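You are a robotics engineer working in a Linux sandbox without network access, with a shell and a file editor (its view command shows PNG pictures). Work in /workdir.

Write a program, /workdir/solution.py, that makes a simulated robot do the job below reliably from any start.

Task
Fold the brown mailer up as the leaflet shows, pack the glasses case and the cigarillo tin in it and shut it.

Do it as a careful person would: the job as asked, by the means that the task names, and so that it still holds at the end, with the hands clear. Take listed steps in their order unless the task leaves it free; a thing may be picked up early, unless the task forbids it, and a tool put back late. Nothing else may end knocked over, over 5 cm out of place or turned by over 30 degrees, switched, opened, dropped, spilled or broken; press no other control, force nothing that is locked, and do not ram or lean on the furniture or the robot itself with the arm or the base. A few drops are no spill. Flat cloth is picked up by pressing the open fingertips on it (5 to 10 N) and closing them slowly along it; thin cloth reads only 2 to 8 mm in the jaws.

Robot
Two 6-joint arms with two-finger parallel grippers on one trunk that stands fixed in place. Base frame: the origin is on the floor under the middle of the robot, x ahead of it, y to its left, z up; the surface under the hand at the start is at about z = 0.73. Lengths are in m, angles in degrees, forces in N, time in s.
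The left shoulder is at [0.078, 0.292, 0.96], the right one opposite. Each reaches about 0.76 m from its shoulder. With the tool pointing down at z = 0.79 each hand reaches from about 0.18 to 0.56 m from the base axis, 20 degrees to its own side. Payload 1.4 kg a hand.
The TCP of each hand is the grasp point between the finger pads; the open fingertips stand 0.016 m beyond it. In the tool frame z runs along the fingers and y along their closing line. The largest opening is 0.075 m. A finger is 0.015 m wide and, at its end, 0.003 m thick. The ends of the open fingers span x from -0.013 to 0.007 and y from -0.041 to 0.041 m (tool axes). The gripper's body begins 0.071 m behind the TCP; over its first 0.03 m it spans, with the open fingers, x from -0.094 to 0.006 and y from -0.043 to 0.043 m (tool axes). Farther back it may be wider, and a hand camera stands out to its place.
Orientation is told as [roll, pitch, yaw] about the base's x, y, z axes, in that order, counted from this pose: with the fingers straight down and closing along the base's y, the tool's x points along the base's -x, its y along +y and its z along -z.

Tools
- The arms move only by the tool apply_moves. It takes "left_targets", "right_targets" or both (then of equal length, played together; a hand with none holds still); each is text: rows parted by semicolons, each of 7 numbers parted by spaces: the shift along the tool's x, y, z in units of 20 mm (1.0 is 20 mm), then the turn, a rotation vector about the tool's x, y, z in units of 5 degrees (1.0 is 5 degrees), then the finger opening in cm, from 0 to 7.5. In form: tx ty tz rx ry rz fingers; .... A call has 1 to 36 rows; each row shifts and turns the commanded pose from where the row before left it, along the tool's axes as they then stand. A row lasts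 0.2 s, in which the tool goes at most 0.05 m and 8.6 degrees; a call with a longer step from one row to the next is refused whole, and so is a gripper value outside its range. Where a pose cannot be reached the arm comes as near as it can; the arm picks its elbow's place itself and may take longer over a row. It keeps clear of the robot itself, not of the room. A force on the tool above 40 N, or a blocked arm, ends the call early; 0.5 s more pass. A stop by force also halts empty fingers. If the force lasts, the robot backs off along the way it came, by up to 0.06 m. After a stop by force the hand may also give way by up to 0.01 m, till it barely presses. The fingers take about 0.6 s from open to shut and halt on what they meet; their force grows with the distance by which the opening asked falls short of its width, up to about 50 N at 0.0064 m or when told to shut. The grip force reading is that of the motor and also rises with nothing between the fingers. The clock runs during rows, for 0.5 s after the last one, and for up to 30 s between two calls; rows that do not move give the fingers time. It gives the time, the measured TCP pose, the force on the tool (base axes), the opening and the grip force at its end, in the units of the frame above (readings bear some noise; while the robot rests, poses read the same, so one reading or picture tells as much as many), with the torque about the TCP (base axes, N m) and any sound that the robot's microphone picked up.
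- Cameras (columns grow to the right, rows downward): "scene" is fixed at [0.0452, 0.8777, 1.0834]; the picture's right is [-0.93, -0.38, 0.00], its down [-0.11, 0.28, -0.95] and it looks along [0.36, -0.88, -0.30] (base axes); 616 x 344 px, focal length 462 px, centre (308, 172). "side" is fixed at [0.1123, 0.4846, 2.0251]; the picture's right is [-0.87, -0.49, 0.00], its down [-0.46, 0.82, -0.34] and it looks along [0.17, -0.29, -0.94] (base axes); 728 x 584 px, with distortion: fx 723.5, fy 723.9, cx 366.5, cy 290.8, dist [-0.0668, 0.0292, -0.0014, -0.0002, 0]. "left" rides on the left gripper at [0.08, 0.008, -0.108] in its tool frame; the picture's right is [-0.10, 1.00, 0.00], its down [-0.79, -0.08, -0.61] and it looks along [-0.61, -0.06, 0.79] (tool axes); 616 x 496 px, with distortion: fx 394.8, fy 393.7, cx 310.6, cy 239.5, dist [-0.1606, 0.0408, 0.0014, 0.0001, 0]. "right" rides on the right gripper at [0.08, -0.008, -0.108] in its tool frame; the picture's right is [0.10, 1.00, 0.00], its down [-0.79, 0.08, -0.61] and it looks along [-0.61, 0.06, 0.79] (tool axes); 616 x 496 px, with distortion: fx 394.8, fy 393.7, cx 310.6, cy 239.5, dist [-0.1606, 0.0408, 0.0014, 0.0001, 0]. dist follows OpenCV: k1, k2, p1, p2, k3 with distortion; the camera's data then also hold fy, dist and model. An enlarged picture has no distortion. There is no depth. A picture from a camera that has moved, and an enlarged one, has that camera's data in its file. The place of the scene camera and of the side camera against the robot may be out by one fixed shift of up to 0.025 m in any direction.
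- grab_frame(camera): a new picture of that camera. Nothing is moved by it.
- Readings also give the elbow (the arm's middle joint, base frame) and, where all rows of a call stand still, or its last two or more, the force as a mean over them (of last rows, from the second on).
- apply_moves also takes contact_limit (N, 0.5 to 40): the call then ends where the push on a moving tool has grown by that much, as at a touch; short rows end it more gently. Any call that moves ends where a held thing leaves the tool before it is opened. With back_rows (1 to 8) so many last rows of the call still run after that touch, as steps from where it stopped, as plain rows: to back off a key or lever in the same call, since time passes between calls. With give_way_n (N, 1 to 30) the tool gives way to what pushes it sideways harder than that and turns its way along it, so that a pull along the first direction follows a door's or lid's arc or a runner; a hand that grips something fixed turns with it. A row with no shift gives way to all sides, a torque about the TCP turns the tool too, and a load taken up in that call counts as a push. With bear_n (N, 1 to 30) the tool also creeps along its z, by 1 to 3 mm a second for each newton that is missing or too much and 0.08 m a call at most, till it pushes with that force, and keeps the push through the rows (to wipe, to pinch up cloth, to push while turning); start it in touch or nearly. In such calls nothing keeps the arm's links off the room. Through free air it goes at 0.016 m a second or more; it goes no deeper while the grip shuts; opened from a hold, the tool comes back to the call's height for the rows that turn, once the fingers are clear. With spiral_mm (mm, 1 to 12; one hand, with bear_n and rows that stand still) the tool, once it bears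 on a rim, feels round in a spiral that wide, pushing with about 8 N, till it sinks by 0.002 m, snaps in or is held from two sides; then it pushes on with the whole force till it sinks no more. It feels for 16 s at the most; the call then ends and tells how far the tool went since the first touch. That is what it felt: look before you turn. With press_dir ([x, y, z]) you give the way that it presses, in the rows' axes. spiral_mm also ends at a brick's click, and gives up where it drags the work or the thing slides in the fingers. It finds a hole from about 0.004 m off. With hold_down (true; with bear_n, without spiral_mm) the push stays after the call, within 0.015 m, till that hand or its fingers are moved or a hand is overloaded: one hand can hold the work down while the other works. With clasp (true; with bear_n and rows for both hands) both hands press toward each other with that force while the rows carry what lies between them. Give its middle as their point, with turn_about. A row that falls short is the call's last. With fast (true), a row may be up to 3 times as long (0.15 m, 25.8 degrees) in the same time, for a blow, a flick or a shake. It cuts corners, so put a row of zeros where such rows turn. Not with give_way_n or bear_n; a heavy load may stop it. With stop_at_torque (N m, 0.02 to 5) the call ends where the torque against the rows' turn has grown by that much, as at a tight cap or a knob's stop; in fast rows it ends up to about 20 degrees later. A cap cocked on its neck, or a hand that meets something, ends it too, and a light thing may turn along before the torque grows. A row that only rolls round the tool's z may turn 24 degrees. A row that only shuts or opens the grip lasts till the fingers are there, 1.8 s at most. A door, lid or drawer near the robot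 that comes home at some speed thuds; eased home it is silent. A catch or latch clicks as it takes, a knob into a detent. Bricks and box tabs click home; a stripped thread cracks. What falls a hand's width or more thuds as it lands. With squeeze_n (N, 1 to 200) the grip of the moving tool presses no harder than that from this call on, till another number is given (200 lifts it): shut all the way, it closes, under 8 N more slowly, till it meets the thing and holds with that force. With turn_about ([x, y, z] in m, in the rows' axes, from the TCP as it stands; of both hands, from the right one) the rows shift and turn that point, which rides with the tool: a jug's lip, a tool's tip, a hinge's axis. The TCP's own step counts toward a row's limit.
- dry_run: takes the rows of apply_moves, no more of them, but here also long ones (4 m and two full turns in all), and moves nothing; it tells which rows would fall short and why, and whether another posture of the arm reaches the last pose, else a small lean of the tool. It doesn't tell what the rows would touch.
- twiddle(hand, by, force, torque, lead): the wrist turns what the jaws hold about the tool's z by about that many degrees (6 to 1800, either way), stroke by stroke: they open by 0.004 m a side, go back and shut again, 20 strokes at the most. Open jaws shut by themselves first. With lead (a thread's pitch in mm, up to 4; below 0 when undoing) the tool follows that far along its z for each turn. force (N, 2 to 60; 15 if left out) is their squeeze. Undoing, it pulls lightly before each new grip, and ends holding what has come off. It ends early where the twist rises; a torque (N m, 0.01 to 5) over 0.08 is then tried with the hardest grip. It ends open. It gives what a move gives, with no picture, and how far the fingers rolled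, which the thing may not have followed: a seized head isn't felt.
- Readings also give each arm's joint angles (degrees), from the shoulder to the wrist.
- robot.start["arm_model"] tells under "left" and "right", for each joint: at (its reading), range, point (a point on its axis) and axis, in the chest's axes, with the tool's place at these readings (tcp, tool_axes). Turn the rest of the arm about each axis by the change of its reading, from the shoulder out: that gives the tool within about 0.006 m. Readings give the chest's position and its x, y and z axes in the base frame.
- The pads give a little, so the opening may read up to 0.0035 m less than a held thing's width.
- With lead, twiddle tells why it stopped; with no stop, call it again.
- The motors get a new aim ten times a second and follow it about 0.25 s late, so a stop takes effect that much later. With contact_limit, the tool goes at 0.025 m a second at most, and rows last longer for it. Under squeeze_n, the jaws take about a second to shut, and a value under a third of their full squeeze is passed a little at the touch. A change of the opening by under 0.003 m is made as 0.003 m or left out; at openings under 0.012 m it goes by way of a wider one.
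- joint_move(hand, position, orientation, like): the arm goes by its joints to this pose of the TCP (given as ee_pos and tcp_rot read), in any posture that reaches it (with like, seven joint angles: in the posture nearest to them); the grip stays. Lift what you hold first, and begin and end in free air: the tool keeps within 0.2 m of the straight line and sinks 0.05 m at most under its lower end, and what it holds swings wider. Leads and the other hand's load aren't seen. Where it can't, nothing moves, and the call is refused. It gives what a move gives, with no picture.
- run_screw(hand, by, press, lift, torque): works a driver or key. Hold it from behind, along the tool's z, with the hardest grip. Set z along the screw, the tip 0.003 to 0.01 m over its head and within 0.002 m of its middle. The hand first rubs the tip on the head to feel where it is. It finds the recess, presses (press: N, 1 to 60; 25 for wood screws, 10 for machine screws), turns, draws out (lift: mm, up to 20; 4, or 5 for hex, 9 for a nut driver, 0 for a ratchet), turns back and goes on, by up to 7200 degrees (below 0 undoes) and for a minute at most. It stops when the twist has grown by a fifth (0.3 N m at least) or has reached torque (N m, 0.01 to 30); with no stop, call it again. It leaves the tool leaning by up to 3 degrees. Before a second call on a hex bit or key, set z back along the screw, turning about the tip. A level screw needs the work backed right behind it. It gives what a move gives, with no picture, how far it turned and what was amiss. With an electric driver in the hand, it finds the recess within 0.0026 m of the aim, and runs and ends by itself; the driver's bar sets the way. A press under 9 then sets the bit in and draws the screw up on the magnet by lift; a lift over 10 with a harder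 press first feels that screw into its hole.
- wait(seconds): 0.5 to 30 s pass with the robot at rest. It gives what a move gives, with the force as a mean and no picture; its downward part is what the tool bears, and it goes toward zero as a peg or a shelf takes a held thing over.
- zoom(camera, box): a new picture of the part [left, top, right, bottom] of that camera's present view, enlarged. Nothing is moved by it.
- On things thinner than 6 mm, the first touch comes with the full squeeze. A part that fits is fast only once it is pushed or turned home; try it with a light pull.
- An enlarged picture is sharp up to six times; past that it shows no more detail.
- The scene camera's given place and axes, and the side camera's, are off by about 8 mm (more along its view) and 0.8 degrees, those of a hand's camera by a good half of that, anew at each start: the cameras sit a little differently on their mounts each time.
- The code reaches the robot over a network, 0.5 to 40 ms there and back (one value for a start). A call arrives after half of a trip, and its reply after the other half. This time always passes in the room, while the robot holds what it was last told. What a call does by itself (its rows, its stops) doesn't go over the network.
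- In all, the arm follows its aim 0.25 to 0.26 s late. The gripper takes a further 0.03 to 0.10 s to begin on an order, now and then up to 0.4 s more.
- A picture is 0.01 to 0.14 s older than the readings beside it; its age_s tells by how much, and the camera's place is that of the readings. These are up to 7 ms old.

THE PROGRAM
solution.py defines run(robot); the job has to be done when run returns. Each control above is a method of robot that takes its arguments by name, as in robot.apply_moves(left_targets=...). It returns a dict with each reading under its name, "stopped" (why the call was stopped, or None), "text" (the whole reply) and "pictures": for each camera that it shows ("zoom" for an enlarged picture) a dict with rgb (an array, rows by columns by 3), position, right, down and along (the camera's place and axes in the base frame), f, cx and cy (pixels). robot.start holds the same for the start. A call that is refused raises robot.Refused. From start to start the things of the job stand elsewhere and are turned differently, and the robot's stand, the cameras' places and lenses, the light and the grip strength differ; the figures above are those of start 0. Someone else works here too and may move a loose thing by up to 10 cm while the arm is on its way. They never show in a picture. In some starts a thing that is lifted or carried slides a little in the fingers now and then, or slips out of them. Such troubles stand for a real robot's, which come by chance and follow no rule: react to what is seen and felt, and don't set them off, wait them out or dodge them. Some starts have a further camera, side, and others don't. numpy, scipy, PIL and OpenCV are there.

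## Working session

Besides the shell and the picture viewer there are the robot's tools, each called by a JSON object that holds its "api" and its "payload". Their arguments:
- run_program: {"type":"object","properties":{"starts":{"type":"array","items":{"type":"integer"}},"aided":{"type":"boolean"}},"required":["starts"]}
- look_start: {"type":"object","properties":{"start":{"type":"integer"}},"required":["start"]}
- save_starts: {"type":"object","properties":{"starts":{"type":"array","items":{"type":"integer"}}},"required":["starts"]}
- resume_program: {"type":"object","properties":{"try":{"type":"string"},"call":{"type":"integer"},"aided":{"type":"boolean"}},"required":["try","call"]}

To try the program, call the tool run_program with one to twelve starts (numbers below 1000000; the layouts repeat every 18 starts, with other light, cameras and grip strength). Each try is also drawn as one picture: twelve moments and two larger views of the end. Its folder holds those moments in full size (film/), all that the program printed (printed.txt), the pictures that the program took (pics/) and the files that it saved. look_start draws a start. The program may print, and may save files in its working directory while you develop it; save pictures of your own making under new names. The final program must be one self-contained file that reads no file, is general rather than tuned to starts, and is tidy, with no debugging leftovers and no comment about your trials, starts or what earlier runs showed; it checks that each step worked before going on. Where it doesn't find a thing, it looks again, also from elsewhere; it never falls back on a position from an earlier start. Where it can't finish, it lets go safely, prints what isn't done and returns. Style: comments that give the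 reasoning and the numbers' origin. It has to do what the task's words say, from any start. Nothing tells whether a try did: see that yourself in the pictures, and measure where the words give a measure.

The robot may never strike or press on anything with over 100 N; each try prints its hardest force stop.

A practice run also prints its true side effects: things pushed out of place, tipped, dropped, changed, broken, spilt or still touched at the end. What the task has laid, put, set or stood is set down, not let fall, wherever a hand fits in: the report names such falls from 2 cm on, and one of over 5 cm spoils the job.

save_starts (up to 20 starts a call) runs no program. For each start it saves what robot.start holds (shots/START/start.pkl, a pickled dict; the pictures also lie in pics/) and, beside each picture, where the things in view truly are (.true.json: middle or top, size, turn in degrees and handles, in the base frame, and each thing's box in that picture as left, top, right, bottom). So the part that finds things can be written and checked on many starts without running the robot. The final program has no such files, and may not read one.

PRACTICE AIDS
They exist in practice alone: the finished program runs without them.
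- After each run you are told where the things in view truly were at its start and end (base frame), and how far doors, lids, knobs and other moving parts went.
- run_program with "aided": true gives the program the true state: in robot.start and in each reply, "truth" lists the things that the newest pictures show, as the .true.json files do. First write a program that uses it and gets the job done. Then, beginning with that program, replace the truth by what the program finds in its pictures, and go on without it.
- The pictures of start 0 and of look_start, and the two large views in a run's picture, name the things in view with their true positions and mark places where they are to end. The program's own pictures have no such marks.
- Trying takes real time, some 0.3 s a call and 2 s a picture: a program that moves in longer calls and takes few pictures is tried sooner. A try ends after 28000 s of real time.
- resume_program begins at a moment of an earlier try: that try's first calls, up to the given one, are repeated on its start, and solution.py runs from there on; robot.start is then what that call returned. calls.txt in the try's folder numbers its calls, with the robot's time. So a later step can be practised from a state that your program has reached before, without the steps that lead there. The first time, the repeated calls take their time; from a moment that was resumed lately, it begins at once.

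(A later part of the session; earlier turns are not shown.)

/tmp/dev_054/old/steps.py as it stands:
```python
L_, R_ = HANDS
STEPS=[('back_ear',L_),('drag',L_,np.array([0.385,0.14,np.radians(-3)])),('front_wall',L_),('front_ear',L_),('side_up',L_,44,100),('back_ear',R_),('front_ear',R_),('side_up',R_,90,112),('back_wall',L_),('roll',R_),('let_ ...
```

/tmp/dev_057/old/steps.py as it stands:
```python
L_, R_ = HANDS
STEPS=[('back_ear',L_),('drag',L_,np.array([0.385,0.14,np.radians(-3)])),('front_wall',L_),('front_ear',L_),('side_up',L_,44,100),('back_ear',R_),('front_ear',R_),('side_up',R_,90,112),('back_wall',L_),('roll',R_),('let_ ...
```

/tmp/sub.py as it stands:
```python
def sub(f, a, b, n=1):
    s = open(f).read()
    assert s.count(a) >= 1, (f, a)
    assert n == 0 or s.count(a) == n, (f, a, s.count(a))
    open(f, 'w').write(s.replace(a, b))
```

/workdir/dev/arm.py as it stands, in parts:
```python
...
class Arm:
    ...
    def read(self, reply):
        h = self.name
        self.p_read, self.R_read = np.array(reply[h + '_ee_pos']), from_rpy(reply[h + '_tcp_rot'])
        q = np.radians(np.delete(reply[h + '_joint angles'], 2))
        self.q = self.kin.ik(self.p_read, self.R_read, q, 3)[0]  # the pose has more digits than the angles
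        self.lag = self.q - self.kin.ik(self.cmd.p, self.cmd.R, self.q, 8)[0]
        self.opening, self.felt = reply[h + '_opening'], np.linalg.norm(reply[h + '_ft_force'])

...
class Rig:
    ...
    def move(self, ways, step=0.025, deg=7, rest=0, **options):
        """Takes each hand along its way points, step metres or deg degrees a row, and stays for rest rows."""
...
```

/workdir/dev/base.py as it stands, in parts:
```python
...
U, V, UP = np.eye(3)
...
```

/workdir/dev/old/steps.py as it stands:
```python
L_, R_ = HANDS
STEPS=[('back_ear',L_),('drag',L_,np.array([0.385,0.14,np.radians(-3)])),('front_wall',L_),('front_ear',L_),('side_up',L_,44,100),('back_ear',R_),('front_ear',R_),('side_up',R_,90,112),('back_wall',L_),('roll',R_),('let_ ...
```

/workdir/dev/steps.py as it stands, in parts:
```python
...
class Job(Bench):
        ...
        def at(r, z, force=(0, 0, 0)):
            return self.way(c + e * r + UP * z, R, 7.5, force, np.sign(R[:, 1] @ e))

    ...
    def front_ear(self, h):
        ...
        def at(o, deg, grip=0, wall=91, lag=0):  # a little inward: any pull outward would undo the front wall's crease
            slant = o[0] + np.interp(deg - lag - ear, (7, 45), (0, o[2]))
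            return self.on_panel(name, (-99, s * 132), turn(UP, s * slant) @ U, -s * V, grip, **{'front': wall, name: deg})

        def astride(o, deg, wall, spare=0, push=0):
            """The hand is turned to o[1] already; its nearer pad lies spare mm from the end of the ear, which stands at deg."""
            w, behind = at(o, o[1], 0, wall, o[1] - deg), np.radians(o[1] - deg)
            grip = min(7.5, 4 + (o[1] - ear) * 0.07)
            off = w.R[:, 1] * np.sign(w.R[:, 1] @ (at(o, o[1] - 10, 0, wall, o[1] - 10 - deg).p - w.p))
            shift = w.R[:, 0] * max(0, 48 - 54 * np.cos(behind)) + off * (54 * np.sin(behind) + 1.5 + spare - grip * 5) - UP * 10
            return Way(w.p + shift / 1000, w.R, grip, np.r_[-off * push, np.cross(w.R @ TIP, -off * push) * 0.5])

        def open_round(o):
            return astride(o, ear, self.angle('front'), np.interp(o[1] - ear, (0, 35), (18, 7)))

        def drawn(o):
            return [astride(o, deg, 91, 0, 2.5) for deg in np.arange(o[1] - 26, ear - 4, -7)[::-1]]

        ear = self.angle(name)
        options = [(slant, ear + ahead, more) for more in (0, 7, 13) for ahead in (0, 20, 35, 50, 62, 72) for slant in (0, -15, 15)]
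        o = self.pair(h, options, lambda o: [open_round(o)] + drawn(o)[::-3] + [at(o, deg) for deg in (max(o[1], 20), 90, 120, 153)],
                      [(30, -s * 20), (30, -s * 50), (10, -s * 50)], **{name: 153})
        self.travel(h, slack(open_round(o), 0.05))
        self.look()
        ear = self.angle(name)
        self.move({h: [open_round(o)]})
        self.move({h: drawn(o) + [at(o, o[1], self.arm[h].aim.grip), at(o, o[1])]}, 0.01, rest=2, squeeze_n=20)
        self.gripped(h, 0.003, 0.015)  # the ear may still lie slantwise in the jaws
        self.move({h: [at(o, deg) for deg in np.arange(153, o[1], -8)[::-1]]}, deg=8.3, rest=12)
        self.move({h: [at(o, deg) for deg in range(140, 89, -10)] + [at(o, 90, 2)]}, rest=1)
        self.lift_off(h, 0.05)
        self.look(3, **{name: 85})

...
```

```bash
cd /workdir; sed -n 255,350p dev/steps.py
```

```text
                p = self.inner_hinge(h, 0, a, 10) + UP * 1.5 + along * r - t * 1.5
                span = np.clip(p[2] - 30, 0, 42)
                ways.append(at(*o, p @ e + span, p[2] - span, 45, span / 7, -need * t @ e, -need * t[2]))
            return ways

        def close(o):
            keys = [(*o, 47, 45, 6, 2.5, 2), (*o, 48, 30, 5.4, 3, 2.5), (*o, 47, 15, 4.8, 3, 3),
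                    (22, 44, 43, 5, 4, 2.5, 4), (26, 47, 36, 0, 3.2, 2, 4), (26, 47, 30, 0, 2.4, 1, 2)]
            return [at(u, pitch, 99.7, *k) for u, pitch, *k in via(keys, 16)]

        def plan(o):
            return few(swing(o), 3) * (not pinched) + few(close(o), 3) + [self.heel(h, 70, 0, 14)]

        options = [(15, 40), (20, 46), (5, 32)]
        if self.rolled:  # the pinch jolts the holding hand, whose reading must stay under the robot's stop
            o = self.pair(h, options, plan, [(-10, -s * 30), (-10, -s * 50), (10, -s * 40)], LID, press=11)
        else:  # the other hand holds the back wall
            o = self.best(h, options, plan, off=LID)
        self.travel(h, slack(self.heel(h, 150, 3) if pinched else swing(o)[0], 0.02))
        self.look()
        self.heard = ''
        try:
            self.move({h: [self.heel(h, 86, 3)] if pinched else swing(o) + close(o)}, 0.01)
            self.press_home(h)
            self.let_go(h)
        finally:
            if 'click' in self.heard:
                self.world.lock(*[k + n for k in ('outer', 'top', 'inner', 'fear', 'bear')])
                self.rolled.append(h)
        if h in self.rolled:
            self.look(5)
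        else:
            self.world.expect(3, **{'fear' + n: 88, 'bear' + n: 88})
            self.look(5, 8, WALL_STATES[h][1:], **WALL_STATES[h][0])

    def first_side(self):
        for _ in range(8):
            if self.holding('left') and self.angle('back') > 80:
                break
            self.back_wall('left')
        else:
            raise Halt('the back wall does not stay up')
        self.roll('right')
        if self.rolled:
            self.let_go('left')
            self.world.expect(2, back=89)
            self.look(3, bearL=self.angle('bearL'))

    def jaws(self, pose, floor, end, slant, grip):
        """Across a thing that lies so, slanting toward one end so that the box's walls are missed; the tips 3 mm above its floor."""
        R = rotmat(UP * (pose[2] + np.pi * end)) @ lean(0, slant)
        return Way([*pose[:2], floor + 0.003] + unit(R[:, 0] * [1, 1, 0]) * 0.002 - R @ (TIP + [0.005, 0, 0]), R, grip)

    def spot(self, h, name, floor, was):
        """Where the hand's camera sees the thing, the same way round as it was."""
        now = find_goods(self.world, [self.view(h)], name, floor)
        if now is None:
            raise Lost('the %s is not where it was' % name)
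        return now - UP * np.pi * np.round((now[2] - was[2]) / np.pi)

    def in_jaws(self, h, name, slant):
        """How far the held thing has slid away from the camera. Its height is left free, so its width tells how near it is."""
        view, R = self.view(h), lean(0, slant)
        seen = [rays[own] for rays, own in outlines(view, name)]
        if not seen:
            raise Lost('the %s is not in the hand' % name)
        eye = R @ (view.p + self.world.x[self.world.at[h + ' cam'][:3]] - TIP - [0.005, 0, 0])
        meant = np.array([0.002, 0, 0, -0.003])
        slid = fit_block(name, max(seen, key=len), R @ view.R, eye, view.f[0], meant, [0.02, 0.002, 0.03, 0.005])[0] - meant[0]
        return np.clip(slid, -0.04, 0.04) if abs(slid) > 0.008 else 0  # less is within the error of this measure

    def pick_up(self, h, name, put):
        """Grips the thing in its middle and lifts it a little. Gives the hand's slant, and the slant that it needs at the box.

        The two differ only where the trunk leaves no other way; the thing then levels itself as it is set down."""
        if name not in self.goods:
            raise Lost('the %s is not to be seen' % name)

        def pick(o):
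            return self.jaws(self.goods[name], floor, o[0], o[1], 7.5)

        def vantage(slant):
            """From 11 cm the camera sees both ends, and the more upright the better."""
            R = self.jaws(self.goods[name], floor, o[0], slant, 0).R
            return Way([*self.goods[name][:2], floor + 0.02] - R @ [-0.035, 0, 0.11], R, 7.5)

        for _ in range(4):  # until it is still seen, from just above, where the hand has gone for it
            on_board = name in self.board and np.linalg.norm((self.goods[name] - self.board[name])[:2]) < 0.03
            floor = TABLE + BOARD * on_board
            options = [(end, slant - less, slant) for less in (0, 8, 15) for slant in (22, 27, 32, 40) for end in (0, 1)]
            o = self.best(h, options, lambda o: [pick(o)] + put(o[2]), enough=0.008)
            self.travel(h, vantage(self.best(h, (0, 10, 20, 30, 40), lambda slant: [vantage(slant)], off=NAMES)))
            was, self.goods[name] = self.goods[name], self.spot(h, name, floor, self.goods[name])
            if (np.abs(self.goods[name] - was) < [0.02, 0.02, 0.2]).all():
                self.travel(h, slack(pick(o), 0.03))
                self.settle(h)
```

```bash
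cd /workdir; cat dev/job.py
```

```text
# ---------------------------------------------------------------- looking, holding and sliding

LETTER = {'left': 'L', 'right': 'R'}
LID = ('lid', 'flap', 'wingL', 'wingR')
MOMENT = 1.26  # N mm with which a crease resists, per mm of its length, from the force readings while folding
FINAL_PLACE = np.array([0.378, 0.17, 0])  # from here both arms reach round the standing lid, and clear the trunk at the rolls
Choice = namedtuple('Choice', 'room option hold')
Flap = namedtuple('Flap', 'names hinge e length width')  # a panel to lift: creases, a point on them, its direction when flat


def lean(yaw=0, pitch=0, roll=0):
    """Hand attitude in the box frame; pitch points the fingers toward the lid, roll toward the left."""
    return turn(U, roll) @ turn(V, -pitch) @ turn(UP, yaw) @ R0


def rise(e, deg):
    """The direction of a panel that lay along e and has risen by deg, and the way in which it folds on."""
    t = np.radians(deg)
    return e * np.cos(t) + UP * np.sin(t), UP * np.cos(t) - e * np.sin(t)


def few(ways, n=5):
    return [ways[i] for i in np.linspace(0, len(ways) - 1, n).round().astype(int)]


def via(keys, n):
    """n rows evenly along a table of key values."""
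    keys = np.array(keys, float)
    return np.column_stack([np.interp(np.linspace(0, len(keys) - 1, n), range(len(keys)), k) for k in keys.T])


class Bench(Rig):
    """What the steps share: finding things, and one hand holding the mailer while the other works."""

    def __init__(self, robot):
        super().__init__(robot)
        self.goods, self.packed, self.rolled = {}, [], []
        self.place = self.table = self.board = self.taken_from = None

    def angle(self, *names):
        return sum(self.world.angles()[n] for n in names)

    def panel(self, name, **folds):
        """The axes and the shift that take a point of the flat blank to where it is on this panel, folded so."""
        Rs, ts = fold({**self.world.angles(), **folds})
        return Rs[NAMES.index(name)], ts[NAMES.index(name)] * 1000

    def look(self, slid=1.5, sd=8, others=(), **folds):
        """Updates the estimate, given that the mailer may have slid by some mm and that these creases should stand so.

        others lists different ways in which they may have come to stand."""
        world, views = self.world, [self.view(h) for h in HANDS] + [self.close_up()]
        for view, name in product(views, [arm.load for arm in self.arm.values() if arm.load]):
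            view.hidden |= cv2.dilate(coloured(view, name), np.ones((15, 15)))
        world.expect(sd, **folds)
        x, P, doubted, fits = world.x, world.P, world.doubted, []
        for mm in (slid, 20):
            world.x, world.P, world.doubted = x.copy(), P.copy(), doubted
            world.drift(mm)
            world.update(views, others)
            fits.append((world.match(views) - 0.03 * len(fits), world.x, world.P))
            if fits[0][0] > 0.8:
                break
        share, world.x, world.P = max(fits, key=lambda f: f[0])
        if share < 0.55:
            world.x, world.P, world.doubted = x, P, doubted
            raise Lost('the mailer is not where it was')
        return views

    def survey(self):
        """Finds the mailer and the goods from above, trying other vantage points if one of them does not show."""
        views, world = [], self.world
        x, P, doubted = world.x.copy(), world.P.copy(), world.doubted
        for spots in ([(0.33, 0.33, -0.12, 1.04, 20), (0.26, 0.33, -0.12, 0.97, 0)],
                      [(0.40, 0.45, -0.30, 1.02, 25), (0.30, 0.18, -0.35, 1.0, 10)]):
            for ahead, left, right, z, pitch in spots:
                self.move({h: [Way(np.array([ahead, y, z]), lean(0, pitch), 0)] for h, y in zip(HANDS, (left, right))}, 0.04, 8, rest=2)
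                views += [self.view(h) for h in HANDS]
            views.append(self.view('scene'))
            world.x, world.P, world.doubted = x.copy(), P.copy(), doubted
            world.locate(views)
            seen = {n: find_goods(world, views, n, TABLE + BOARD) for n in GOODS if n not in self.packed}
            self.goods.update({n: pose for n, pose in seen.items() if pose is not None})
            if world.match(views) > 0.55 and all(pose is not None for pose in seen.values()):
                break
        if world.match(views) < 0.55:
            world.x, world.P, world.doubted = x, P, doubted
            raise Lost('the mailer is not to be seen')
        return views

    def calibrate(self):
        """Looks at the flat blank from three attitudes of each hand, which tells the joints' errors apart; maps the table."""
        views = self.survey()
        self.move({'left': [Way(np.array([0.27, 0.5, 0.98]), lean(30), 7.5)], 'right': [Way(np.array([0.3, -0.35, 0.98]), R0, 7.5)]}, 0.04, 8)
        for h, s in SIDE.items():
            arm, home, errors = self.arm[h], self.arm[h].aim, []
            for u, v, z, yaw, tilt in ((60, 100, 150, 0, 0), (30, 120, 100, -55, 20), (60, 60, 100, 50, 10)):
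                p = self.to_base([u, s * v, z])
                out = (p - arm.kin.pt[0]) * [1, 1, 0]
                tilt += max(0, np.linalg.norm(out) - 0.42) * 200  # farther out, the hand has to lean to reach
                R = turn(np.cross(out, UP), tilt) @ lean(np.degrees(np.arctan2(out[1], out[0])) + s * yaw)
                self.move({h: [Way(p, R, 7.5)]}, 0.04, 8, rest=2)
                views.append(self.view(h))
                self.world.update(views[-1:])
                errors.append(views[-1].mount_error(arm.opening))
                if self.world.match(views[-1:]) < 0.5:
                    raise Lost('the mailer is not where it was')
            errors = [e for e in errors if e is not None]
            if errors:
                self.world.observe(self.world.at[h + ' cam'][:3], np.median(errors, 0), 0.0005)
            self.move({h: [home]}, 0.04, 8)
        self.table = self.world.free_table(views)
        self.board = dict(self.goods)

    def places(self):
        """Where the unfolded mailer could lie clear of other things, beginning near the middle of where both arms have room."""
        Rs, ts = fold(self.world.angles())
        rim = np.einsum('nij,nj->ni', Rs[EDGE_PANEL], EDGE_AT) + ts[EDGE_PANEL]
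        rim = rim[rim[:, 0] > -0.065]  # the front wall may overhang the table
        margin = np.where(np.abs(rim[:, 1]) > 0.225, 0.022, 0.012)  # a finger must fit beside a flat side panel

        def crowding(pose, part=slice(None)):
            room = sample(self.table, cell(rim[part] @ rotmat(UP * pose[2]).T + [*pose[:2], 0])[None])[0]
            return np.maximum(margin[part] - room, 0).max() + (room == 0).mean()

        def cost(pose):
            """On the way, the near half may pass over the table's edge."""
            on_way = max(crowding(self.world.pose + (pose - self.world.pose) * t, rim[:, 0] > 0) for t in (0.4, 0.6, 0.8))
            return np.linalg.norm((pose - FINAL_PLACE + UP * 0.02) * [1, 0.6, 0.15]) + 12 * crowding(pose) + 2 * on_way

        poses = [min(np.array(list(product(np.arange(0.33, 0.421, 0.005), y + np.array([0, 0.01, 0.02]), [heading]))), key=cost)
                 for y, heading in product(np.arange(0.1, 0.26, 0.03), np.radians([-16, -11, -6, -2, 3, 8]))]
        poses.sort(key=cost)
        return [pose for pose in poses if crowding(pose) < crowding(poses[0]) + 0.005]

    def in_place(self, slackness=1):
        return self.place is None or (np.abs(self.world.pose - self.place) < np.array([0.007, 0.012, 0.055]) * slackness).all()

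    def holding(self, h):
        return self.arm[h].aim.force.any()

    def on_front_wall(self, w):
        return self.packed and self.to_box(w.p)[0] < -50

    def lift_off(self, h, by=0.04):
        aim = self.arm[h].aim
        if self.on_front_wall(aim):
            self.let_go(h, 3, 0.05)
        else:
            self.move({h: [slack(aim), slack(aim, by)]})

    def let_go(self, h, grip=4, by=0.08):
        """Opens the jaws, draws the hand back along its fingers as far as there is room, and raises them over the walls."""
        w = slack(self.arm[h].aim)._replace(grip=grip)
        self.move({h: [slack(self.arm[h].aim), w]}, rest=1)

        def out(d):
            back = w._replace(p=w.p - w.R[:, 2] * d)
            return [back, slack(back, max(0, TABLE + 0.1 - (back.p + back.R @ TIP)[2]))]

        need = min(0, self.room(h, [w]) - 0.003)
        self.move({h: out(self.best(h, np.linspace(by, 0, 4), out, -1, need))})

    def park(self, h):
        if self.holding(h):
            self.lift_off(h)
        self.travel(h, Way(np.array([0.3, 0.42 if h == 'left' else -0.25, 0.97]), lean(-SIDE[h] * 55), 7.5))  # facing the mailer

    def holds(self, h, spots, press):
        """Ways to hold the mailer: shut fingers pressing on its floor or on a side wall's ridge, or a grip on its front wall."""
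        s = SIDE[h]
        if abs(spots[0][1]) > 90:
            return [self.way((u, v, 71), lean(0, pitch, -s * roll), 0, -press * UP) for u, v in spots for pitch in (0, 15) for roll in (50, 58)]
        if self.packed:
            return [self.way((u, v, 46), lean(yaw, 0, -s * roll), 0, -6 * UP) for u, v in spots for roll in (25, 40, 10) for yaw in (90, -90)]
        leans = [(0, 10, 20), (0, 25, 35), (-30, 20, 30), (-60, 10, 20), (-60, 20, 35), (0, 10, 45), (-30, 35, 20),
                 (-30, 30, 45), (-90, 0, 45), (30, 25, 30), (0, 45, 15), (0, 25, 20), (-30, 20, 15), (0, 25, 5)]
        return [self.way((u, v, 3), lean(s * yaw, pitch, -s * roll), 0, -press * UP) for u, v in spots for yaw, pitch, roll in leans]

    def carried(self, w, start, end):
        """The way point moved along with the mailer from one pose to another."""
        D = rotmat(UP * (end[2] - start[2]))
        return Way([*end[:2], 0] + D @ (w.p - [*start[:2], 0]), D @ w.R, w.grip, np.r_[D @ w.force[:3], D @ w.force[3:]])

    def hold(self, h, w):
        planned = self.world.pose
        if self.holding(h):
            self.lift_off(h)
        if self.room(h, [slack(w, 0.03), w]) < 0.005:
            self.park(OTHER[h])
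        self.travel(h, slack(w, 0.045)._replace(grip=3) if self.on_front_wall(w) else slack(w, 0.03))
        self.look()
        w = self.carried(w, planned, self.world.pose)
        if self.on_front_wall(w):
            self.move({h: [slack(w)._replace(grip=3)]}, 0.015)
            self.move({h: [slack(w)]}, rest=2, squeeze_n=50)
        elif self.packed:  # the ridge is only 7 mm wide
            self.move({h: [slack(w, 0.005)]}, 0.015)
            self.settle(h, 0.001)
        self.move({h: [slack(w), w]}, 0.01)

    def choose(self, h, options, plan, holds, off, enough, folds):
        """The option for hand h and the hold for the other that leave the most room, or the first that leave enough."""
        stages = [{}] + [{n: deg * k for n, deg in folds.items()} for k in np.linspace(0.12, 1, 8) if folds]
        clear = []
        for w in holds:
            body = self.sweep(OTHER[h], [w])
            if body.spare > 0:
                upper = body.true[(body.true[:, 2] > TABLE + 0.03) & (np.linalg.norm(body.true[:, :3] - w.p, axis=1) > 0.025)]
                if all(self.world.off_card(upper, NAMES[2 if self.packed else 1:], **f) > 0.002 for f in stages):
                    clear.append((w, body))
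        best = Choice(-0.006, None, None)
        for option in options if clear else ():
            mine = self.sweep(h, plan(option), off)
            for w, body in clear if mine.spare > best.room else ():
                best = max(best, Choice(min(mine.spare, body.spare + 0.005, gap(mine, body), enough), option, w), key=lambda c: c.room)
            if best.room >= enough:
                break
        return best

    def pair(self, h, options, plan, spots, off=(), enough=0.015, press=16, **folds):
        """Picks an option for hand h and takes a hold near one of the spots with the other, moving the mailer if they lack room.

        folds tells how far the work will swing its panels, which the holding hand must keep clear of. A press of 16 N
        keeps the blank from turning, and leaves room under the robot's stop at 40 N for the joints' friction."""
        g = OTHER[h]
        if self.holding(h):
            self.lift_off(h)
        now = self.arm[g].aim
        if self.holding(g) and np.linalg.norm(self.to_box(now.p + now.R @ TIP)[:2] - spots, axis=1).min() < 15:
            for option in options[:9]:
                if self.room(h, plan(option), off=off) > 0.006:
                    return option

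        def choice(pose, enough):
            with self.world.supposing(pose):
                return self.choose(h, options, plan, self.holds(g, spots, press), off, enough, folds)

        best = choice(self.world.pose, enough)
        if best.room < 0.001 and self.place is not None and self.angle('back') < 12:
            place = roomiest(self.places(), lambda pose: choice(pose, 0.006).room, best.room + 0.003, 0.005)
            if place is not None:
                self.place = place
                self.drag()
                best = choice(self.world.pose, enough)
        if best.option is None:
            raise Halt('there is no room for both arms')
        self.hold(g, best.hold)
        return best.option

    def work(self, h, ways, step, rest=0):
        """Hand h pushes along these way points while the holding hand leans against each push; the table takes the rest."""
        ways, hold = fill(self.arm[h].aim, ways, step, 7), self.arm[OTHER[h]].aim
        pushes = [w.force[:3] * [1, 1, 0] for w in ways]
        forces = [-0.8 * f + hold.force[:3] * UP if self.packed else -0.55 * f - UP * max(16, 1.9 * np.linalg.norm(f)) for f in pushes]
        braced = [hold._replace(force=np.r_[f, np.cross(hold.R @ TIP, f)]) for f in forces]
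        self.move({h: ways, OTHER[h]: braced}, 0.05, 8, rest=rest)

    def on_ear(self, h, wall, pitch, grip=0, force=(0, 0, 0)):
        """Astride the standing back ear, with the back wall risen by so many degrees."""
        r, t = rise(U, wall)
        return self.way([59, SIDE[h] * 95, 1.5] + r * 33 + t * 26, lean(0, pitch), grip, force)

    def slide(self, ways):
        """Moves the hands, one of which grips the mailer, so that it comes to its place."""
        now = self.world.pose
        self.move({h: [self.carried(w, now, p) for p in np.linspace(now, self.place, 5)] for h, w in ways.items()}, 0.012, 3)
        for h in ways:
            self.settle(h)
        self.world.x[self.world.at['box']] = self.place

    def drag(self):
        """Slides the mailer to its place: by the left back ear while that is free, else by the front wall."""
        h = 'left'
        self.park('right')
        if self.holding(h):
            self.lift_off(h)

        def handle(o, grip=0):
            if self.rolled:
                return self.way((-59, 30, 46), lean(o[1], 0, -o[0]), grip, -UP)
            return self.on_ear(h, self.angle('back'), o[0], grip, -UP)

        o = self.best(h, list(product((0, 12, 24, -12, 36), (90, -90))),
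                      lambda o: [self.carried(handle(o), self.world.pose, p) for p in np.linspace(self.world.pose, self.place, 5)])
        self.travel(h, slack(handle(o, 4), 0.045))
        self.look()
        self.move({h: [slack(handle(o, 4))]}, 0.015)
        self.move({h: [slack(handle(o))]}, rest=2, squeeze_n=50)
        self.gripped(h, 0.003)
        self.slide({h: handle(o)})
        self.let_go(h, by=0.05)
        self.look(8)

    def bring_near(self):
        if self.place is None:
            self.place = self.places()[0]
        if not self.in_place(1.5):
            self.drag()

    def gripped(self, h, width, more=0.005):
        """The pads give by up to 3.5 mm, but empty jaws read under 1 mm."""
        if not max(width - 0.006, 0.0008) < self.arm[h].opening < width + more:
            raise Halt('the %s hand has missed its grip' % h)
```

```bash
cd /workdir; cat dev/arm.py; cat /tmp/f1.py
```

```text
# ---------------------------------------------------------------- moving and looking

FREE = np.zeros(6)
Way = namedtuple('Way', 'p R grip force', defaults=[FREE])  # true pose, opening (cm), and the force and torque to give there
Sweep = namedtuple('Sweep', 'spare true ordered')  # room to spare (m); the arm's balls where it is and where it is told to be


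class Lost(Halt):
    """The mailer is not where it was."""


def gap(a, b):
    """Room between the arms. The robot refuses commands that come too close, so the commanded poses count too."""
    if a.true is None or b.true is None:
        return 1.0
    return min(apart(a.true, b.true) - 0.008, apart(a.ordered, b.ordered) - 0.012)


def roomiest(options, room, least, enough):
    """The first option that leaves enough room, else the one that leaves most; None if that is less than least."""
    found = []
    for option in options:
        found.append(room(option))
        if found[-1] > enough:
            break
    return options[np.argmax(found)] if max(found) >= least else None


def slack(w, up=0.0):
    return w._replace(p=w.p + UP * up, force=FREE)


def between(a, b, t):
    return Way(a.p + (b.p - a.p) * t, a.R @ rotmat(rotvec(a.R.T @ b.R) * t), b.grip, a.force + (b.force - a.force) * t)


def row_count(a, b, step, deg):
    angle = np.degrees(np.linalg.norm(rotvec(a.R.T @ b.R)))
    return int(np.ceil(max(np.linalg.norm(b.p - a.p) / step, angle / deg, np.linalg.norm(b.force - a.force) / 3, 0.5)))


def fill(first, ways, step, deg):
    """Way points at most step metres, deg degrees and 3 N apart."""
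    out = []
    for a, b in zip([first] + ways, ways):
        n = row_count(a, b, step, deg)
        out += [between(a, b, (i + 1) / n) for i in range(n)]
    return out


class Arm:
    """Keeps apart where the hand should truly be (aim), what the robot was told (cmd), and what it reads."""

    def __init__(self, name, start, world):
        self.name, self.world, self.kin = name, world, world.kin[name]
        self.load = None  # the name of the thing that it carries
        self.sync(start)

    def sync(self, reply):
        """At the start and after a stop, the command is the pose that is read."""
        h = self.name
        grip = 0.0 if reply[h + '_grasp_force'] > 8 else float(np.clip(reply[h + '_opening'] * 100, 0, 7.5))
        self.cmd, self.play = Way(np.array(reply[h + '_ee_pos']), from_rpy(reply[h + '_tcp_rot']), grip), np.zeros(6)
        self.read(reply)
        self.q_aim = self.q_true()
        self.aim = Way(*self.true(), grip)

    def read(self, reply):
        h = self.name
        self.p_read, self.R_read = np.array(reply[h + '_ee_pos']), from_rpy(reply[h + '_tcp_rot'])
        q = np.radians(np.delete(reply[h + '_joint angles'], 2))
        self.q = self.kin.ik(self.p_read, self.R_read, q, 3)[0]  # the pose has more digits than the angles
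        self.lag = self.q - self.kin.ik(self.cmd.p, self.cmd.R, self.q, 8)[0]
        self.opening, self.felt = reply[h + '_opening'], np.linalg.norm(reply[h + '_ft_force'])

    def q_true(self):
        return self.q + bend(self.kin, self.q, self.lag) + self.world.offset(self.name, self.q)

    def fk(self, q):
        p, R = self.kin.fk(q)[:2]
        return p + self.world.shift(self.name), R

    def ik(self, way, q=None):
        return self.kin.ik(way.p - self.world.shift(self.name), way.R, self.kin.guess(way.p) if q is None else q)

    def true(self):
        return self.fk(self.q_true())

    def balls(self, q, grip):
        return balls(self.kin, q, grip) + [*self.world.shift(self.name), 0]

    def bodies(self, q, way):
        """The arm's balls where it truly is, and where the robot takes it to be commanded."""
        return self.balls(q, way.grip), balls(self.kin, self.order(q, way.force), way.grip)

    def body(self):
        return Sweep(1, *self.bodies(self.q_aim, self.aim))

    def order(self, q, force, play=0):
        """The joint angles to command so that the arm truly stands at q and gives this force."""
        lead = play + self.kin.jac(q)[2].T @ force / STIFF
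        return q - self.world.offset(self.name, q - self.world.offset(self.name, q)) + lead + bend(self.kin, q, lead)

    def target(self):
        q = self.order(self.q_aim, self.aim.force, self.play)
        return Way(*self.kin.fk(np.clip(q, self.kin.lim[:, 0] + 0.01, self.kin.lim[:, 1] - 0.01))[:2], self.aim.grip)

    def solve(self, ways):
        """Pairs each way point with its joint angles."""
        q, solved = self.q_aim, []
        for way in ways:
            q, err = self.ik(way, q)
            if err > 0.001:  # from a stretched elbow the search may go astray
                q, err = min((q, err), self.ik(way), key=lambda k: k[1])
            if err > 0.004:
                raise Halt('the %s arm cannot reach %s' % (self.name, np.round(way.p, 3)))
            solved.append((way, q))
        return solved

    def command(self, way, q):
        """Takes this way point as the aim and gives the pose to command. Each joint is led by its friction band."""
        band = dead_band(self.kin, q)
        self.play = np.clip(self.play + 4 * (q - self.q_aim), -band, band)
        self.aim, self.q_aim = way, q
        return self.target()

    def row(self, way):
        a, self.cmd = self.cmd, way
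        return ' '.join('%.5f' % x for x in [*(a.R.T @ (way.p - a.p) / 0.02), *(np.degrees(rotvec(a.R.T @ way.R)) / 5), way.grip])


class Rig:
    """Both arms and the cameras: moves, room checks, detours and pictures."""

    def __init__(self, robot):
        self.robot, self.heard = robot, ''
        start = robot.start
        self.world = World({h: Kin(start['arm_model'][h], np.array(start['chest position'])) for h in HANDS})
        self.arm = {h: Arm(h, start, self.world) for h in HANDS}
        self.scene = View('scene', start['pictures']['scene'])

    def to_base(self, at):
        Rb, c = self.world.frame()
        return c + Rb @ at / 1000

    def to_box(self, p):
        Rb, c = self.world.frame()
        return (p - c) @ Rb * 1000

    def nudged(self, w, by):
        """The way point shifted by so many mm along the box's axes, with no force."""
        return w._replace(p=w.p + self.world.frame()[0] @ by / 1000, force=FREE)

    def way(self, at, R, grip, force=(0, 0, 0), pad=0, tip=None):
        """The way point that puts the fingertips' lowest corner at a place of the box frame, pushing there with this force.

        pad = 1 or -1 names one finger's pad instead of the middle; tip names any other point of the tool."""
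        Rb = self.world.frame()[0]
        if tip is None:
            tip = TIP + [np.clip(-0.04 * R[2, 0], -0.005, 0.004), pad * grip / 200, 0]
        return Way(self.to_base(at) - Rb @ R @ tip, Rb @ R, grip, np.r_[Rb @ force, Rb @ np.cross(R @ tip, force)])

    def send(self, cmds, **options):
        todo = [{h: c[min(i, len(c) - 1)] for h, c in cmds.items()} for i in range(max(map(len, cmds.values())))]
        while todo:
            rows, at = [], {h: self.arm[h].cmd for h in HANDS}
            for then in todo:
                n = max(row_count(at[h], then[h], 0.049, 8.5) for h in then)
                rows += [{h: between(at[h], then[h], (k + 1) / n) for h in then} for k in range(n)]
                at = then
            idle = {h: self.arm[h].cmd for h in HANDS if h not in rows[0]}
            targets = {h + '_targets': ';'.join(self.arm[h].row(r[h]) for r in rows[:36]) for h in rows[0]}
            reply = self.robot.apply_moves(**targets, **options)
            self.heard += reply['text']
            for arm in self.arm.values():
                arm.read(reply)
            todo = rows[36:]
            why = reply['stopped'] or ''.join(line for line in reply['text'].split('\n') if 'out of reach' in line)
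            if 'left the tool' in why and not any(arm.load for arm in self.arm.values()):
                # Card that slides between the jaws passes for a lost load; the stop has reset both commands.
                for arm in self.arm.values():
                    arm.cmd = Way(arm.p_read, arm.R_read, arm.cmd.grip)
                todo = [{**idle, **r} for r in rows[int(re.search(r'row (\d+)', why).group(1)) - 1:]]
            elif why:
                self.resync(reply)
                raise Halt(why)

    def resync(self, reply):
        """A stop resets the commands to the poses that are read; after a row that fell short, a move to that very pose does."""
        for h, arm in self.arm.items():
            told = arm.cmd
            arm.sync(reply)
            if not reply['stopped']:
                try:
                    self.robot.joint_move(hand=h, position=reply[h + '_ee_pos'], orientation=reply[h + '_tcp_rot'], like=reply[h + '_joint angles'])
                except self.robot.Refused:
                    arm.cmd = told

    def move(self, ways, step=0.025, deg=7, rest=0, **options):
        """Takes each hand along its way points, step metres or deg degrees a row, and stays for rest rows."""
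        solved = {}
        for h, path in ways.items():
            arm = self.arm[h]
            path = [arm.aim] + fill(arm.aim, path, step, deg)
            if len(ways) == 1 and row_count(*path[-2:], 0.013, 5) > 1:  # stopped abruptly, the arm would overshoot
                path[-1:-1] = [between(*path[-2:], t) for t in (0.6, 0.9)]
            solved[h] = arm.solve(path[1:] + path[-1:] * rest)
        self.send({h: [self.arm[h].command(*k) for k in path] for h, path in solved.items()}, **options)

    def settle(self, h, tolerance=0.0015, **options):
        """Nudges the joints that friction has left short of their aim, and leaves the others' commands as they are."""
        arm = self.arm[h]
        for _ in range(4):
            p, R = arm.true()
            if np.linalg.norm(p - arm.aim.p) < tolerance and np.linalg.norm(rotvec(R.T @ arm.aim.R)) < 0.03:
                return
            short, band = arm.q_aim - arm.q_true(), dead_band(arm.kin, arm.q_aim)
            matters = (np.linalg.norm(arm.kin.jac(arm.q_aim)[2][:3] * short, axis=0) > tolerance * 0.4) | (np.abs(short) > 0.015)
            push = np.sign(short) * np.maximum(-arm.lag * np.sign(short), 0.8 * band)
            arm.play = np.where(matters, np.clip(push, -2 * band, 2 * band), -arm.lag - short / (1 + GIVE))
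            self.send({h: [arm.target()]}, **options)

    def sweep(self, h, ways, off=()):
        """Where the arm would be along these way points, and its least room to its joints' ends, the trunk and the table.

        off names panels that the arm and its load must keep off."""
        arm = self.arm[h]
        kin, q, spare, bodies = arm.kin, None, 1.0, []
        for w in ways:
            q, err = arm.ik(w, q)
            if err > 0.001:
                return Sweep(-1 - err, None, None)
            bodies.append(arm.bodies(q, w))
            for x, b, margin in zip((q, arm.order(q, w.force)), bodies[-1], (0.008, SHY)):
                # Near its stretched end the elbow is too stiff to push gently. A degree of room counts as 2 mm.
                ends = np.degrees([x - kin.lim[:, 0], kin.lim[:, 1] - x]) - [[0, 0, 20, 2, 2, 1], [0, 0, 6, 2, 2, 1]]
                spare = min(spare, ends.min() * 0.002, off_trunk(b, margin))
            b = bodies[-1][0]
            spare = min(spare, (b[2 * len(FINGER):, 2] - b[2 * len(FINGER):, 3]).min() - TABLE + 0.005)
            if arm.load:
                b = np.vstack([b, *[[*(w.p + w.R @ TIP + UP * 0.007 + unit(w.R[:, 0] * [1, 1, 0]) * d), 0.025] for d in (-0.05, 0, 0.05)]])
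            if off:  # a hand at work may use up the 8 mm by which the balls bulge; one that travels strays by 12 mm
                spare = min(spare, self.world.off_card(b, off) + (-0.012 if off is NAMES else 0.008))
        return Sweep(spare, *[np.vstack(b) for b in zip(*bodies)])

    def room(self, h, ways, **checks):
        s = self.sweep(h, ways, **checks)
        return min(s.spare, gap(s, self.arm[OTHER[h]].body()))

    def best(self, h, options, plan, least=-0.006, enough=0.015, **checks):
        option = roomiest(options, lambda o: self.room(h, plan(o), **checks), least, enough)
        if option is None:
            raise Halt('the %s arm has no room to work' % h)
        return option

    def swing(self, h, a, b):
        """Way points between a and b. A wide turn goes joint by joint: the shorter way round may cross the wrist's stop."""
        arm = self.arm[h]
        if np.linalg.norm(rotvec(a.R.T @ b.R)) < 1.5:
            return []
        qa, qb = arm.ik(a)[0], arm.ik(b)[0]
        return [Way(*arm.fk(qa + (qb - qa) * t), b.grip) for t in (0.25, 0.5, 0.75)]

    def travel(self, h, to):
        """Through free air, by the shortest detour that keeps off the card and the other arm."""
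        start = slack(self.arm[h].aim)
        back, aside, grip = -self.world.frame()[0][:, 0], V * SIDE[h], min(start.grip, to.grip)

        def spare(a, b):
            return self.room(h, [a] + fill(a, self.swing(h, a, b) + [b], 0.02, 12), off=NAMES)

        def exits(w):
            """Places near w (cm up, back, aside, rearward), the room missing on the way there, and the room to keep from there on."""
            shifts = [(0, 0, 0, 0), (5, 0, 0, 0), (10, 0, 0, 0), (0, 0, 0, 6), (0, 0, 0, 12), (5, 5, 0, 0), (10, 6, 0, 0),
                      (0, 0, 10, 0), (4, 0, 10, 0), (10, 0, 10, 0), (16, 0, 6, 0), (8, 0, 20, 0)]
            ends = [Way(w.p + np.array(k) / 100 @ [UP, back, aside, -w.R[:, 2]], w.R, grip if any(k) else w.grip) for k in shifts]
            need = min(0.012, spare(w, w) - 0.001)
            return [(e, spare(w, e) - need, min(0.012, spare(e, e) - 0.001)) for e in ends]

        def length(pair):
            return np.linalg.norm(np.diff([start.p, pair[0][0].p, pair[1][0].p, to.p], axis=0), axis=1).sum()

        best, route = -0.02, None
        for (a, lack_a, need_a), (b, lack_b, need_b) in sorted(product(exits(start), exits(to)), key=length):
            if min(lack_a, lack_b) > best:
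                score = min(lack_a, lack_b, spare(a, b) - max(0.003, min(need_a, need_b)))
                if score > best:
                    best, route = score, [start, a, a] + self.swing(h, a, b) + [b, b, to]  # pauses, or the arm would cut the corners
                if score >= 0:
                    break
        if route is None:
            raise Halt('there is no free way for the %s arm' % h)
        route = route[:-2] if np.allclose(route[-2].p, to.p) else route
        # Under a low squeeze limit the jaws close at only 1 cm a second, so an empty hand gets the full one back.
        self.move({h: route}, 0.04, 8, squeeze_n=25 if self.arm[h].load else 50)

    def view(self, name):
        return self.masked(View(name, self.robot.grab_frame(camera=name)['pictures'][name]))

    def close_up(self):
        """The scene camera's view, enlarged on the mailer."""
        Rs, ts = self.world.panels()
        corners = np.vstack([p.outline @ R[:, :2].T + t for R, t, p in zip(Rs, ts, PANELS.values())])
        px, size = self.scene.pix((corners - self.scene.p) @ self.scene.R), self.scene.size
        half = size * min(0.5, ((np.ptp(px, axis=0) / 2 + 30) / size).max())
        middle = np.clip((px.min(0) + px.max(0)) / 2, half, size - half)
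        box = np.r_[middle - half, middle + half].astype(int).tolist()
        return self.masked(View('scene', self.robot.zoom(camera='scene', box=box)['pictures']['zoom']))

    def masked(self, view):
        """Ties a hand's view to its arm, and leaves out what the robot itself hides."""
        if view.name in HANDS:
            arm = self.arm[view.name]
            view.R, view.p = arm.R_read.T @ view.R, arm.R_read.T @ (view.p - arm.p_read)
            view.q, view.bend = arm.q, bend(arm.kin, arm.q, arm.lag)
            g = arm.opening / 2
            finger = np.array([(0.006, g, 0.016), (0.006, g + 0.003, 0.016), (0.006, g + 0.024, -0.06), (0.006, g, -0.06),
                               (-0.094, g, -0.06), (-0.094, g + 0.024, -0.06)])
            palm = np.array(list(product((0.006, -0.094), (-0.065, 0.065), (-0.069, -0.09))))
            for shape in (finger, finger * [1, -1, 1], palm):
                view.hide_shape((shape - view.p - self.world.x[self.world.at[view.name + ' cam'][:3]]) @ view.R)
        Rc, eye, _ = self.world.camera(view, self.world.x)
        for h, arm in self.arm.items():
            if h != view.name:
                b = arm.balls(arm.q_true(), arm.opening * 100)
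                view.hide_balls((b[:, :3] - eye) @ Rc, b[:, 3])
        return view
exec(open('/workdir/dev/feas.py').read())
exec(open('/workdir/dev/tab.py').read())
exec(open('/workdir/dev/off.py').read())
import time
def walk(run):
    j = ck(run, 1); W = j.world
    W2, views = calib(run); j.table = W2.free_table(views)
    cv2.imwrite('/tmp/tab_%s.png' % run, np.clip(crop(j.table) * 8000, 0, 255).astype(np.uint8))
    W.expect(1, bearL=88)
    t = time.process_time(); j.place = j.places()[0]; out = '%s %.1fs %s' % (run, time.process_time() - t, (j.place * [1000, 1000, 57.3]).round())
    W.x[W.at["box"]] = j.place + [.005, .004, 0]
    for name, act, f in STATES:
        W.expect(1, **f); log = []
        def drag(): W.x[W.at['box']] = j.place; log.append(' DRAG %s' % (j.place * [1000, 1000, 57.3]).round())
        def choose(*a): c = Bench.choose(j, *a); j.c = c; return c
        def hold(h, w): raise Stop
        j.drag, j.choose, j.hold = drag, choose, hold; t = time.process_time()
        try: act(j)
        except Stop: pass
        except Halt as e: log.append(' HALT')
        out += ' |%s %s %.0f%s%s' % (''.join(log), name, j.c.room * 1000, ' (%d,%d,%d)' % (j.c.option[0], j.c.option[1] + 16, j.c.option[2]) if 'fear' in name and j.c.option else '', ' %.0fs' % (time.process_time() - t) if log else '')
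    return out
from multiprocessing import Pool
runs = sys.argv[1:] or ['057_start%d' % k for k in (0, 1, 3, 5, 8, 9, 11, 17)] + ['054_start%d' % k for k in (0, 2, 9, 11, 13)]
with Pool(8) as p:
    for l in p.map(walk, runs): print(l)
```

```bash
cd /workdir/dev; cp -r /workdir/dev /tmp/dev_058b; cat > /tmp/e1.py <<'EOF'
exec(open('/tmp/sub.py').read())
f='steps.py'
sub(f, """            grip = min(7.5, 4 + (o[1] - ear) * 0.07)
            off =""", """            pad = 54 * np.sin(behind) + 1.5 + spare  # from where the jaws will shut
            grip = min(7.5, 4 + (o[1] - ear) * 0.07, pad / 5 if push else 7.5)
            off =""")
sub(f, "off * (54 * np.sin(behind) + 1.5 + spare - grip * 5) - UP * 10", "off * (pad - grip * 5) - UP * 10")
sub(f, """        self.move({h: [open_round(o)]})
        self.move({h: drawn(o) + [at(o, o[1], self.arm[h].aim.grip), at(o, o[1])]}, 0.01, rest=2, squeeze_n=20)""",
"""        ways = [open_round(o)] + drawn(o)
        self.move({h: ways[:1]})
        self.move({h: ways[1:] + [at(o, o[1], ways[-1].grip), at(o, o[1])]}, 0.01, rest=2, squeeze_n=20)""")
EOF
python3 /tmp/e1.py; cd /workdir; ls runs | tail -14; cat dev/feas.py; time python3 /tmp/f1.py 058_start9 058_start1 058_start11 058_start0 058_start10 058_start17 058_start7
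```

```text
057_start8
057_start9
058_start0
058_start1
058_start10
058_start11
058_start12
058_start14
058_start15
058_start17
058_start4
058_start6
058_start7
058_start9
# planning feasibility of each step at a place, with the arm errors of real calibrations
exec(open('/workdir/dev/off.py').read())
STATES = [('bearR', lambda j: j.back_ear('right'), dict(bearL=88)),
 ('front', lambda j: j.front_wall('left'), dict(bearR=88)),
 ('fearL', lambda j: j.front_ear('left'), dict(front=87, fearL=-16, fearR=-16)),
 ('sideL', lambda j: j.side_up('left', 44, 100), dict(fearL=85)),
 ('fearR', lambda j: j.front_ear('right'), dict(outerL=23, topL=40, innerL=5)),
 ('sideR', lambda j: j.side_up('right', 90, 112), dict(fearR=85)),
 ('back', lambda j: j.back_wall('left'), dict(outerR=48, topR=53, innerR=6))]
def probe(j, act):
    out = {}
    def hold(h, w): out['hold'] = (j.to_box(w.p + w.R @ TIP)[:2].round(), Rotation.from_matrix(j.world.frame()[0].T @ w.R @ R0.T).as_euler('xyz', degrees=True).round()); out['w'] = (h, w)
    def pair(h, options, plan, spots, off=(), *a, **k):
        o = Bench.pair(j, h, options, plan, spots, off, *a, **k); mine = j.sweep(h, plan(o), off); body = j.sweep(*[out['w'][0], [out['w'][1]]])
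        out.update(o=o, spare=(mine.spare, body.spare + .005, gap(mine, body)), ways=plan(o)); raise Stop
    j.hold, j.pair = hold, pair
    try: act(j)
    except Stop: pass
    except Halt: out['spare'] = (-.099,)
    return out
def setup(run, pose, **folds):
    j = ck(run, 1); W = j.world; W.x[W.at['box']] = [pose[0], pose[1], np.radians(pose[2])]; W.x[W.at['fold']] = 0; W.expect(1, **folds); return j
def table(run, pose, only=None, loud=False):
    folds, line = {}, ''
    for name, act, f in STATES:
        folds.update(f)
        if only and name not in only: continue
        r = probe(setup(run, pose, **folds), act)
        line += ' %s %3.0f%s' % (name, min(r['spare']) * 1000, 'mhg'[np.argmin(r['spare'])]) + (' %s %s\n' % (r.get('o'), r.get('hold')) if loud else '')
    return '%s %s:%s' % (run[4:], pose, line)
def many(jobs):
    from multiprocessing import Pool
    with Pool(8) as p:
        for l in p.starmap(table, jobs): print(l)
058_start9 0.5s [380. 240.  -2.] | bearR 15 | front 5 | fearL 15 (0,0,0) | sideL 15 | fearR 11 (15,72,7) | sideR 15 | back 15
058_start1 0.5s [350. 270.  -2.] | bearR 15 | front 5 | fearL 15 (0,0,0) | sideL 15 | DRAG [345. 260.   8.] fearR 11 (15,62,7) 3s | sideR 15 | back 15
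058_start11 0.5s [330. 170.  -2.] | bearR 15 | DRAG [330. 220. -16.] front 5 5s | fearL 15 (15,0,0) | sideL 15 | DRAG [330. 170.  -2.] fearR 8 (0,62,7) 2s | sideR 15 | back 9
058_start0 0.5s [360. 200.  -2.] | bearR 15 | front 5 | fearL 15 (0,0,0) | sideL 15 | fearR 15 (15,62,0) | sideR 15 | back 15
058_start10 0.5s [360. 180.  -2.] | bearR 15 | front 5 | fearL 15 (0,0,0) | sideL 15 | fearR 15 (15,62,0) | sideR 15 | back 15
058_start17 0.5s [385. 180.  -2.] | bearR 15 | front 5 | fearL 15 (0,0,0) | sideL 15 | fearR 15 (15,62,0) | sideR 15 | back 15
058_start7 0.5s [360. 210. -16.] | bearR 15 | front 5 | fearL 15 (0,0,0) | sideL 15 | fearR 12 (0,72,13) | sideR 15 | back 15
real	0m17.445s
user	0m29.290s
sys	0m1.221s
```

```bash
cd /workdir; cat dev/lg.sh; grep -n "^--" runs/058_start11/log.txt | head -30; W=200 dev/lg.sh 058_start11 9 9 | head -90
```

```text
#!/bin/bash
# lg.sh RUNDIR [from-step] [to-step]
f=$(ls -d /workdir/runs/$1 | head -1)/log.txt
grep -v " travel:\| lift_off:\| hold:[0-9]* |\| let_go:" $f | sed -n "/^-- ${2:-[0-9]*} /,/^-- ${3:-99} /p" | sed 's/ t0//g; s/ case [-0-9 ]*//; s/ tin [-0-9 ]*//' | cut -c1-${W:-170}
1:-- 0 find the mailer #0
15:-- 1 fold the left back ear #22
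35:-- 2 slide the mailer within reach #49
49:-- 3 fold the right back ear #67
69:-- 4 raise the front wall #97
124:-- 5 fold the left front ear #170
139:-- 6 crease the left side #188
161:-- 7 fold the right front ear #220
188:-- 8 crease the right side #253
209:-- 9 raise the back wall and roll the right side #282
-- 9 raise the back wall and roll the right side #282
   hold right [-18. -27.   5.] [  2. -22.  58.]
434.6 #288 hold:1254 0.4s LOOK m0.88 box [2.  0.5 0.5] topR-3 topL+5 
   option 20
441.1 #293 back_wall:1561 0.4s LOOK m0.94 box [1.9 0.2 0.6] topR-3 topL+4 
442.8 #294 back_wall:1563 |  | l [93 97 26] e[-3 2 -3] g30 F[0 -1 1]
444.5 #295 back_wall:1564 | bearL=89 | l [96 96 26] e[0 1 -3] g2 F[0 -1 3]
447.5 #296 back_wall:1576 | front=81 back=27 box 332 201 4 | l [77 97 40] e[-2 2 -3] g2 F[0 2 5]
450.0 #297 back_wall:1583 | front=85 back=8 bearL=86 | l [96 96 32] e[4 1 -1] g30 F[-2 -1 1]
450.0 #300 back_wall:1584 1.0s LOOK m0.94 box [2.  1.2 1. ] topR-3 topL+4 
   option 20
452.1 #301 back_wall:1563 |  | l [100 96 33] e[8 1 0] g30 F[-2 -1 0]
453.4 #302 back_wall:1564 | bearL=89 | l [94 95 31] e[2 0 -1] g2 F[-3 0 1]
456.3 #303 back_wall:1576 | back=36 box 332 201 5 | l [76 93 45] e[2 -2 0] g2 F[-1 1 6]
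458.9 #304 back_wall:1583 | back=11 bearL=86 | l [90 96 35] e[2 1 -2] g30 F[-2 0 0]
458.9 #307 back_wall:1584 1.1s LOOK m0.92 box [2.  1.4 0. ] topR-3 topL+4 
   option 20
460.9 #308 back_wall:1563 |  | l [100 95 35] e[9 0 1] g30 F[-3 0 1]
462.2 #309 back_wall:1564 | bearL=89 | l [93 95 33] e[3 0 -1] g2 F[-2 -1 0]
465.2 #310 back_wall:1576 | back=39 | l [73 93 46] e[2 -2 1] g2 F[1 0 5]
467.7 #311 back_wall:1583 | back=13 bearL=86 | l [88 96 37] e[2 1 -1] g30 F[-2 -1 0]
467.7 #314 back_wall:1584 1.0s LOOK m0.89 box [1.6 1.4 0.2] topR-4 topL+4 
   option 20
469.6 #315 back_wall:1563 |  | l [98 96 35] e[8 1 0] g30 F[-1 1 0]
471.0 #316 back_wall:1564 | bearL=89 | l [91 95 34] e[1 0 -2] g2 F[-2 0 1]
473.9 #317 back_wall:1576 | back=41 | l [72 94 45] e[1 -1 -1] g2 F[-1 0 6]
476.4 #318 back_wall:1583 | back=15 bearL=86 | l [89 96 38] e[4 1 -1] g30 F[-2 0 1]
476.4 #321 back_wall:1584 1.1s LOOK m0.88 box [1.6 1.1 0.2] topR-4 topL+4 
   hold right [ 13. -21.   6.] [ 21. -43. -15.]
490.0 #327 hold:1254 0.8s LOOK m0.42 box [1.6 1.1 1.2] front+4 topR-3 topL+4 
490.0 #327 TROUBLE the mailer is not where it was
   best 0.0
502.5 #332 survey:1139 | outerR=38 | l [18 127 294] e[4 -1 -1] g0 F[0 1 0] r [-26 -316 296] e[1 5 1] g0 F[-2 -1 -2]
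504.2 #335 survey:1139 |  | l [-63 136 222] e[-1 2 -2] g0 F[0 1 1] r [-102 -312 222] e[1 2 -2] g0 F[1 0 0]
   hold right [ 13. -21.   6.] [ 21. -43. -15.]
519.0 #343 hold:1254 0.8s LOOK m0.18 box [ -12.  -132.3   15.7] front+6 back-18 outerR+6 topR-24 topL+4 
519.0 #343 TROUBLE the mailer is not where it was
   best 0.0
531.1 #348 survey:1139 |  | l [3 133 296] e[1 3 1] g0 F[0 0 -1] r [-28 -316 295] e[-1 3 0] g0 F[-2 -1 -2]
532.9 #351 survey:1139 |  | l [-74 138 222] e[0 2 -2] g0 F[1 0 1] r [-105 -311 224] e[-2 2 0] g0 F[0 -1 2]
   place [330. 200.   3.]
   best (0, 90)
546.2 #359 drag:1349 0.6s LOOK m0.60 box [ 7.5  5.9 -1. ] front+6 back-16 outerR+5 topR-15 topL+4 
548.2 #360 drag:1350 |  | l [91 97 23] e[-1 2 -4] g40 F[0 -1 1]
549.7 #361 drag:1351 | bearL=90 box 358 349 -14 t14 | l [93 98 22] e[0 3 -4] g2 F[0 0 3]
552.8 #362 slide:1329 |  box 328 206 2 t14 | l [62 -27 22] e[-1 6 -4] g2 F[3 1 0]
   best 0.05
558.4 #370 drag:1355 0.8s LOOK m0.57 box [-1.3  1.8 -0.2] front+5 back-15 outerL+3 outerR+5 fearR+3 topR-15 topL+5 
   hold right [ 13. -21.   6.] [ 21. -43. -15.]
568.1 #375 hold:1254 0.7s LOOK m0.59 box [ 4.9  1.3 -0.2] front+4 back-15 outerR+7 topR-15 topL+5 
   option 20
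574.9 #380 back_wall:1561 0.8s LOOK m0.38 box [ 4.9  1.3 -0.2] front+4 back-15 outerR+7 topR-15 topL+5 
574.9 #380 TROUBLE the mailer is not where it was
   best 0.04
   best 0.0
592.2 #387 survey:1139 |  | l [12 136 295] e[1 4 0] g0 F[0 1 -1] r [-19 -312 293] e[-1 5 -2] g0 F[-2 -1 -1]
594.0 #390 survey:1139 |  | l [-68 140 221] e[-4 2 -3] g0 F[0 0 0] r [-94 -313 223] e[0 -1 -1] g0 F[0 0 1]
   hold right [ 13. -21.   6.] [ 21. -43. -15.]
609.4 #398 hold:1254 0.8s LOOK m0.61 box [10.2 -0.8 -0.3] front+5 back-17 outerR+6 topR-11 topL+5 
   option 20
616.1 #403 back_wall:1561 0.7s LOOK m0.11 box [12.2 -0.8 -0.3] front+5 back-17 outerR+6 topR-11 topL+5 
Not done: raise the back wall and roll the right side (the mailer is not where it was).
   best 0.04
   best 0.0
END 632 s
```

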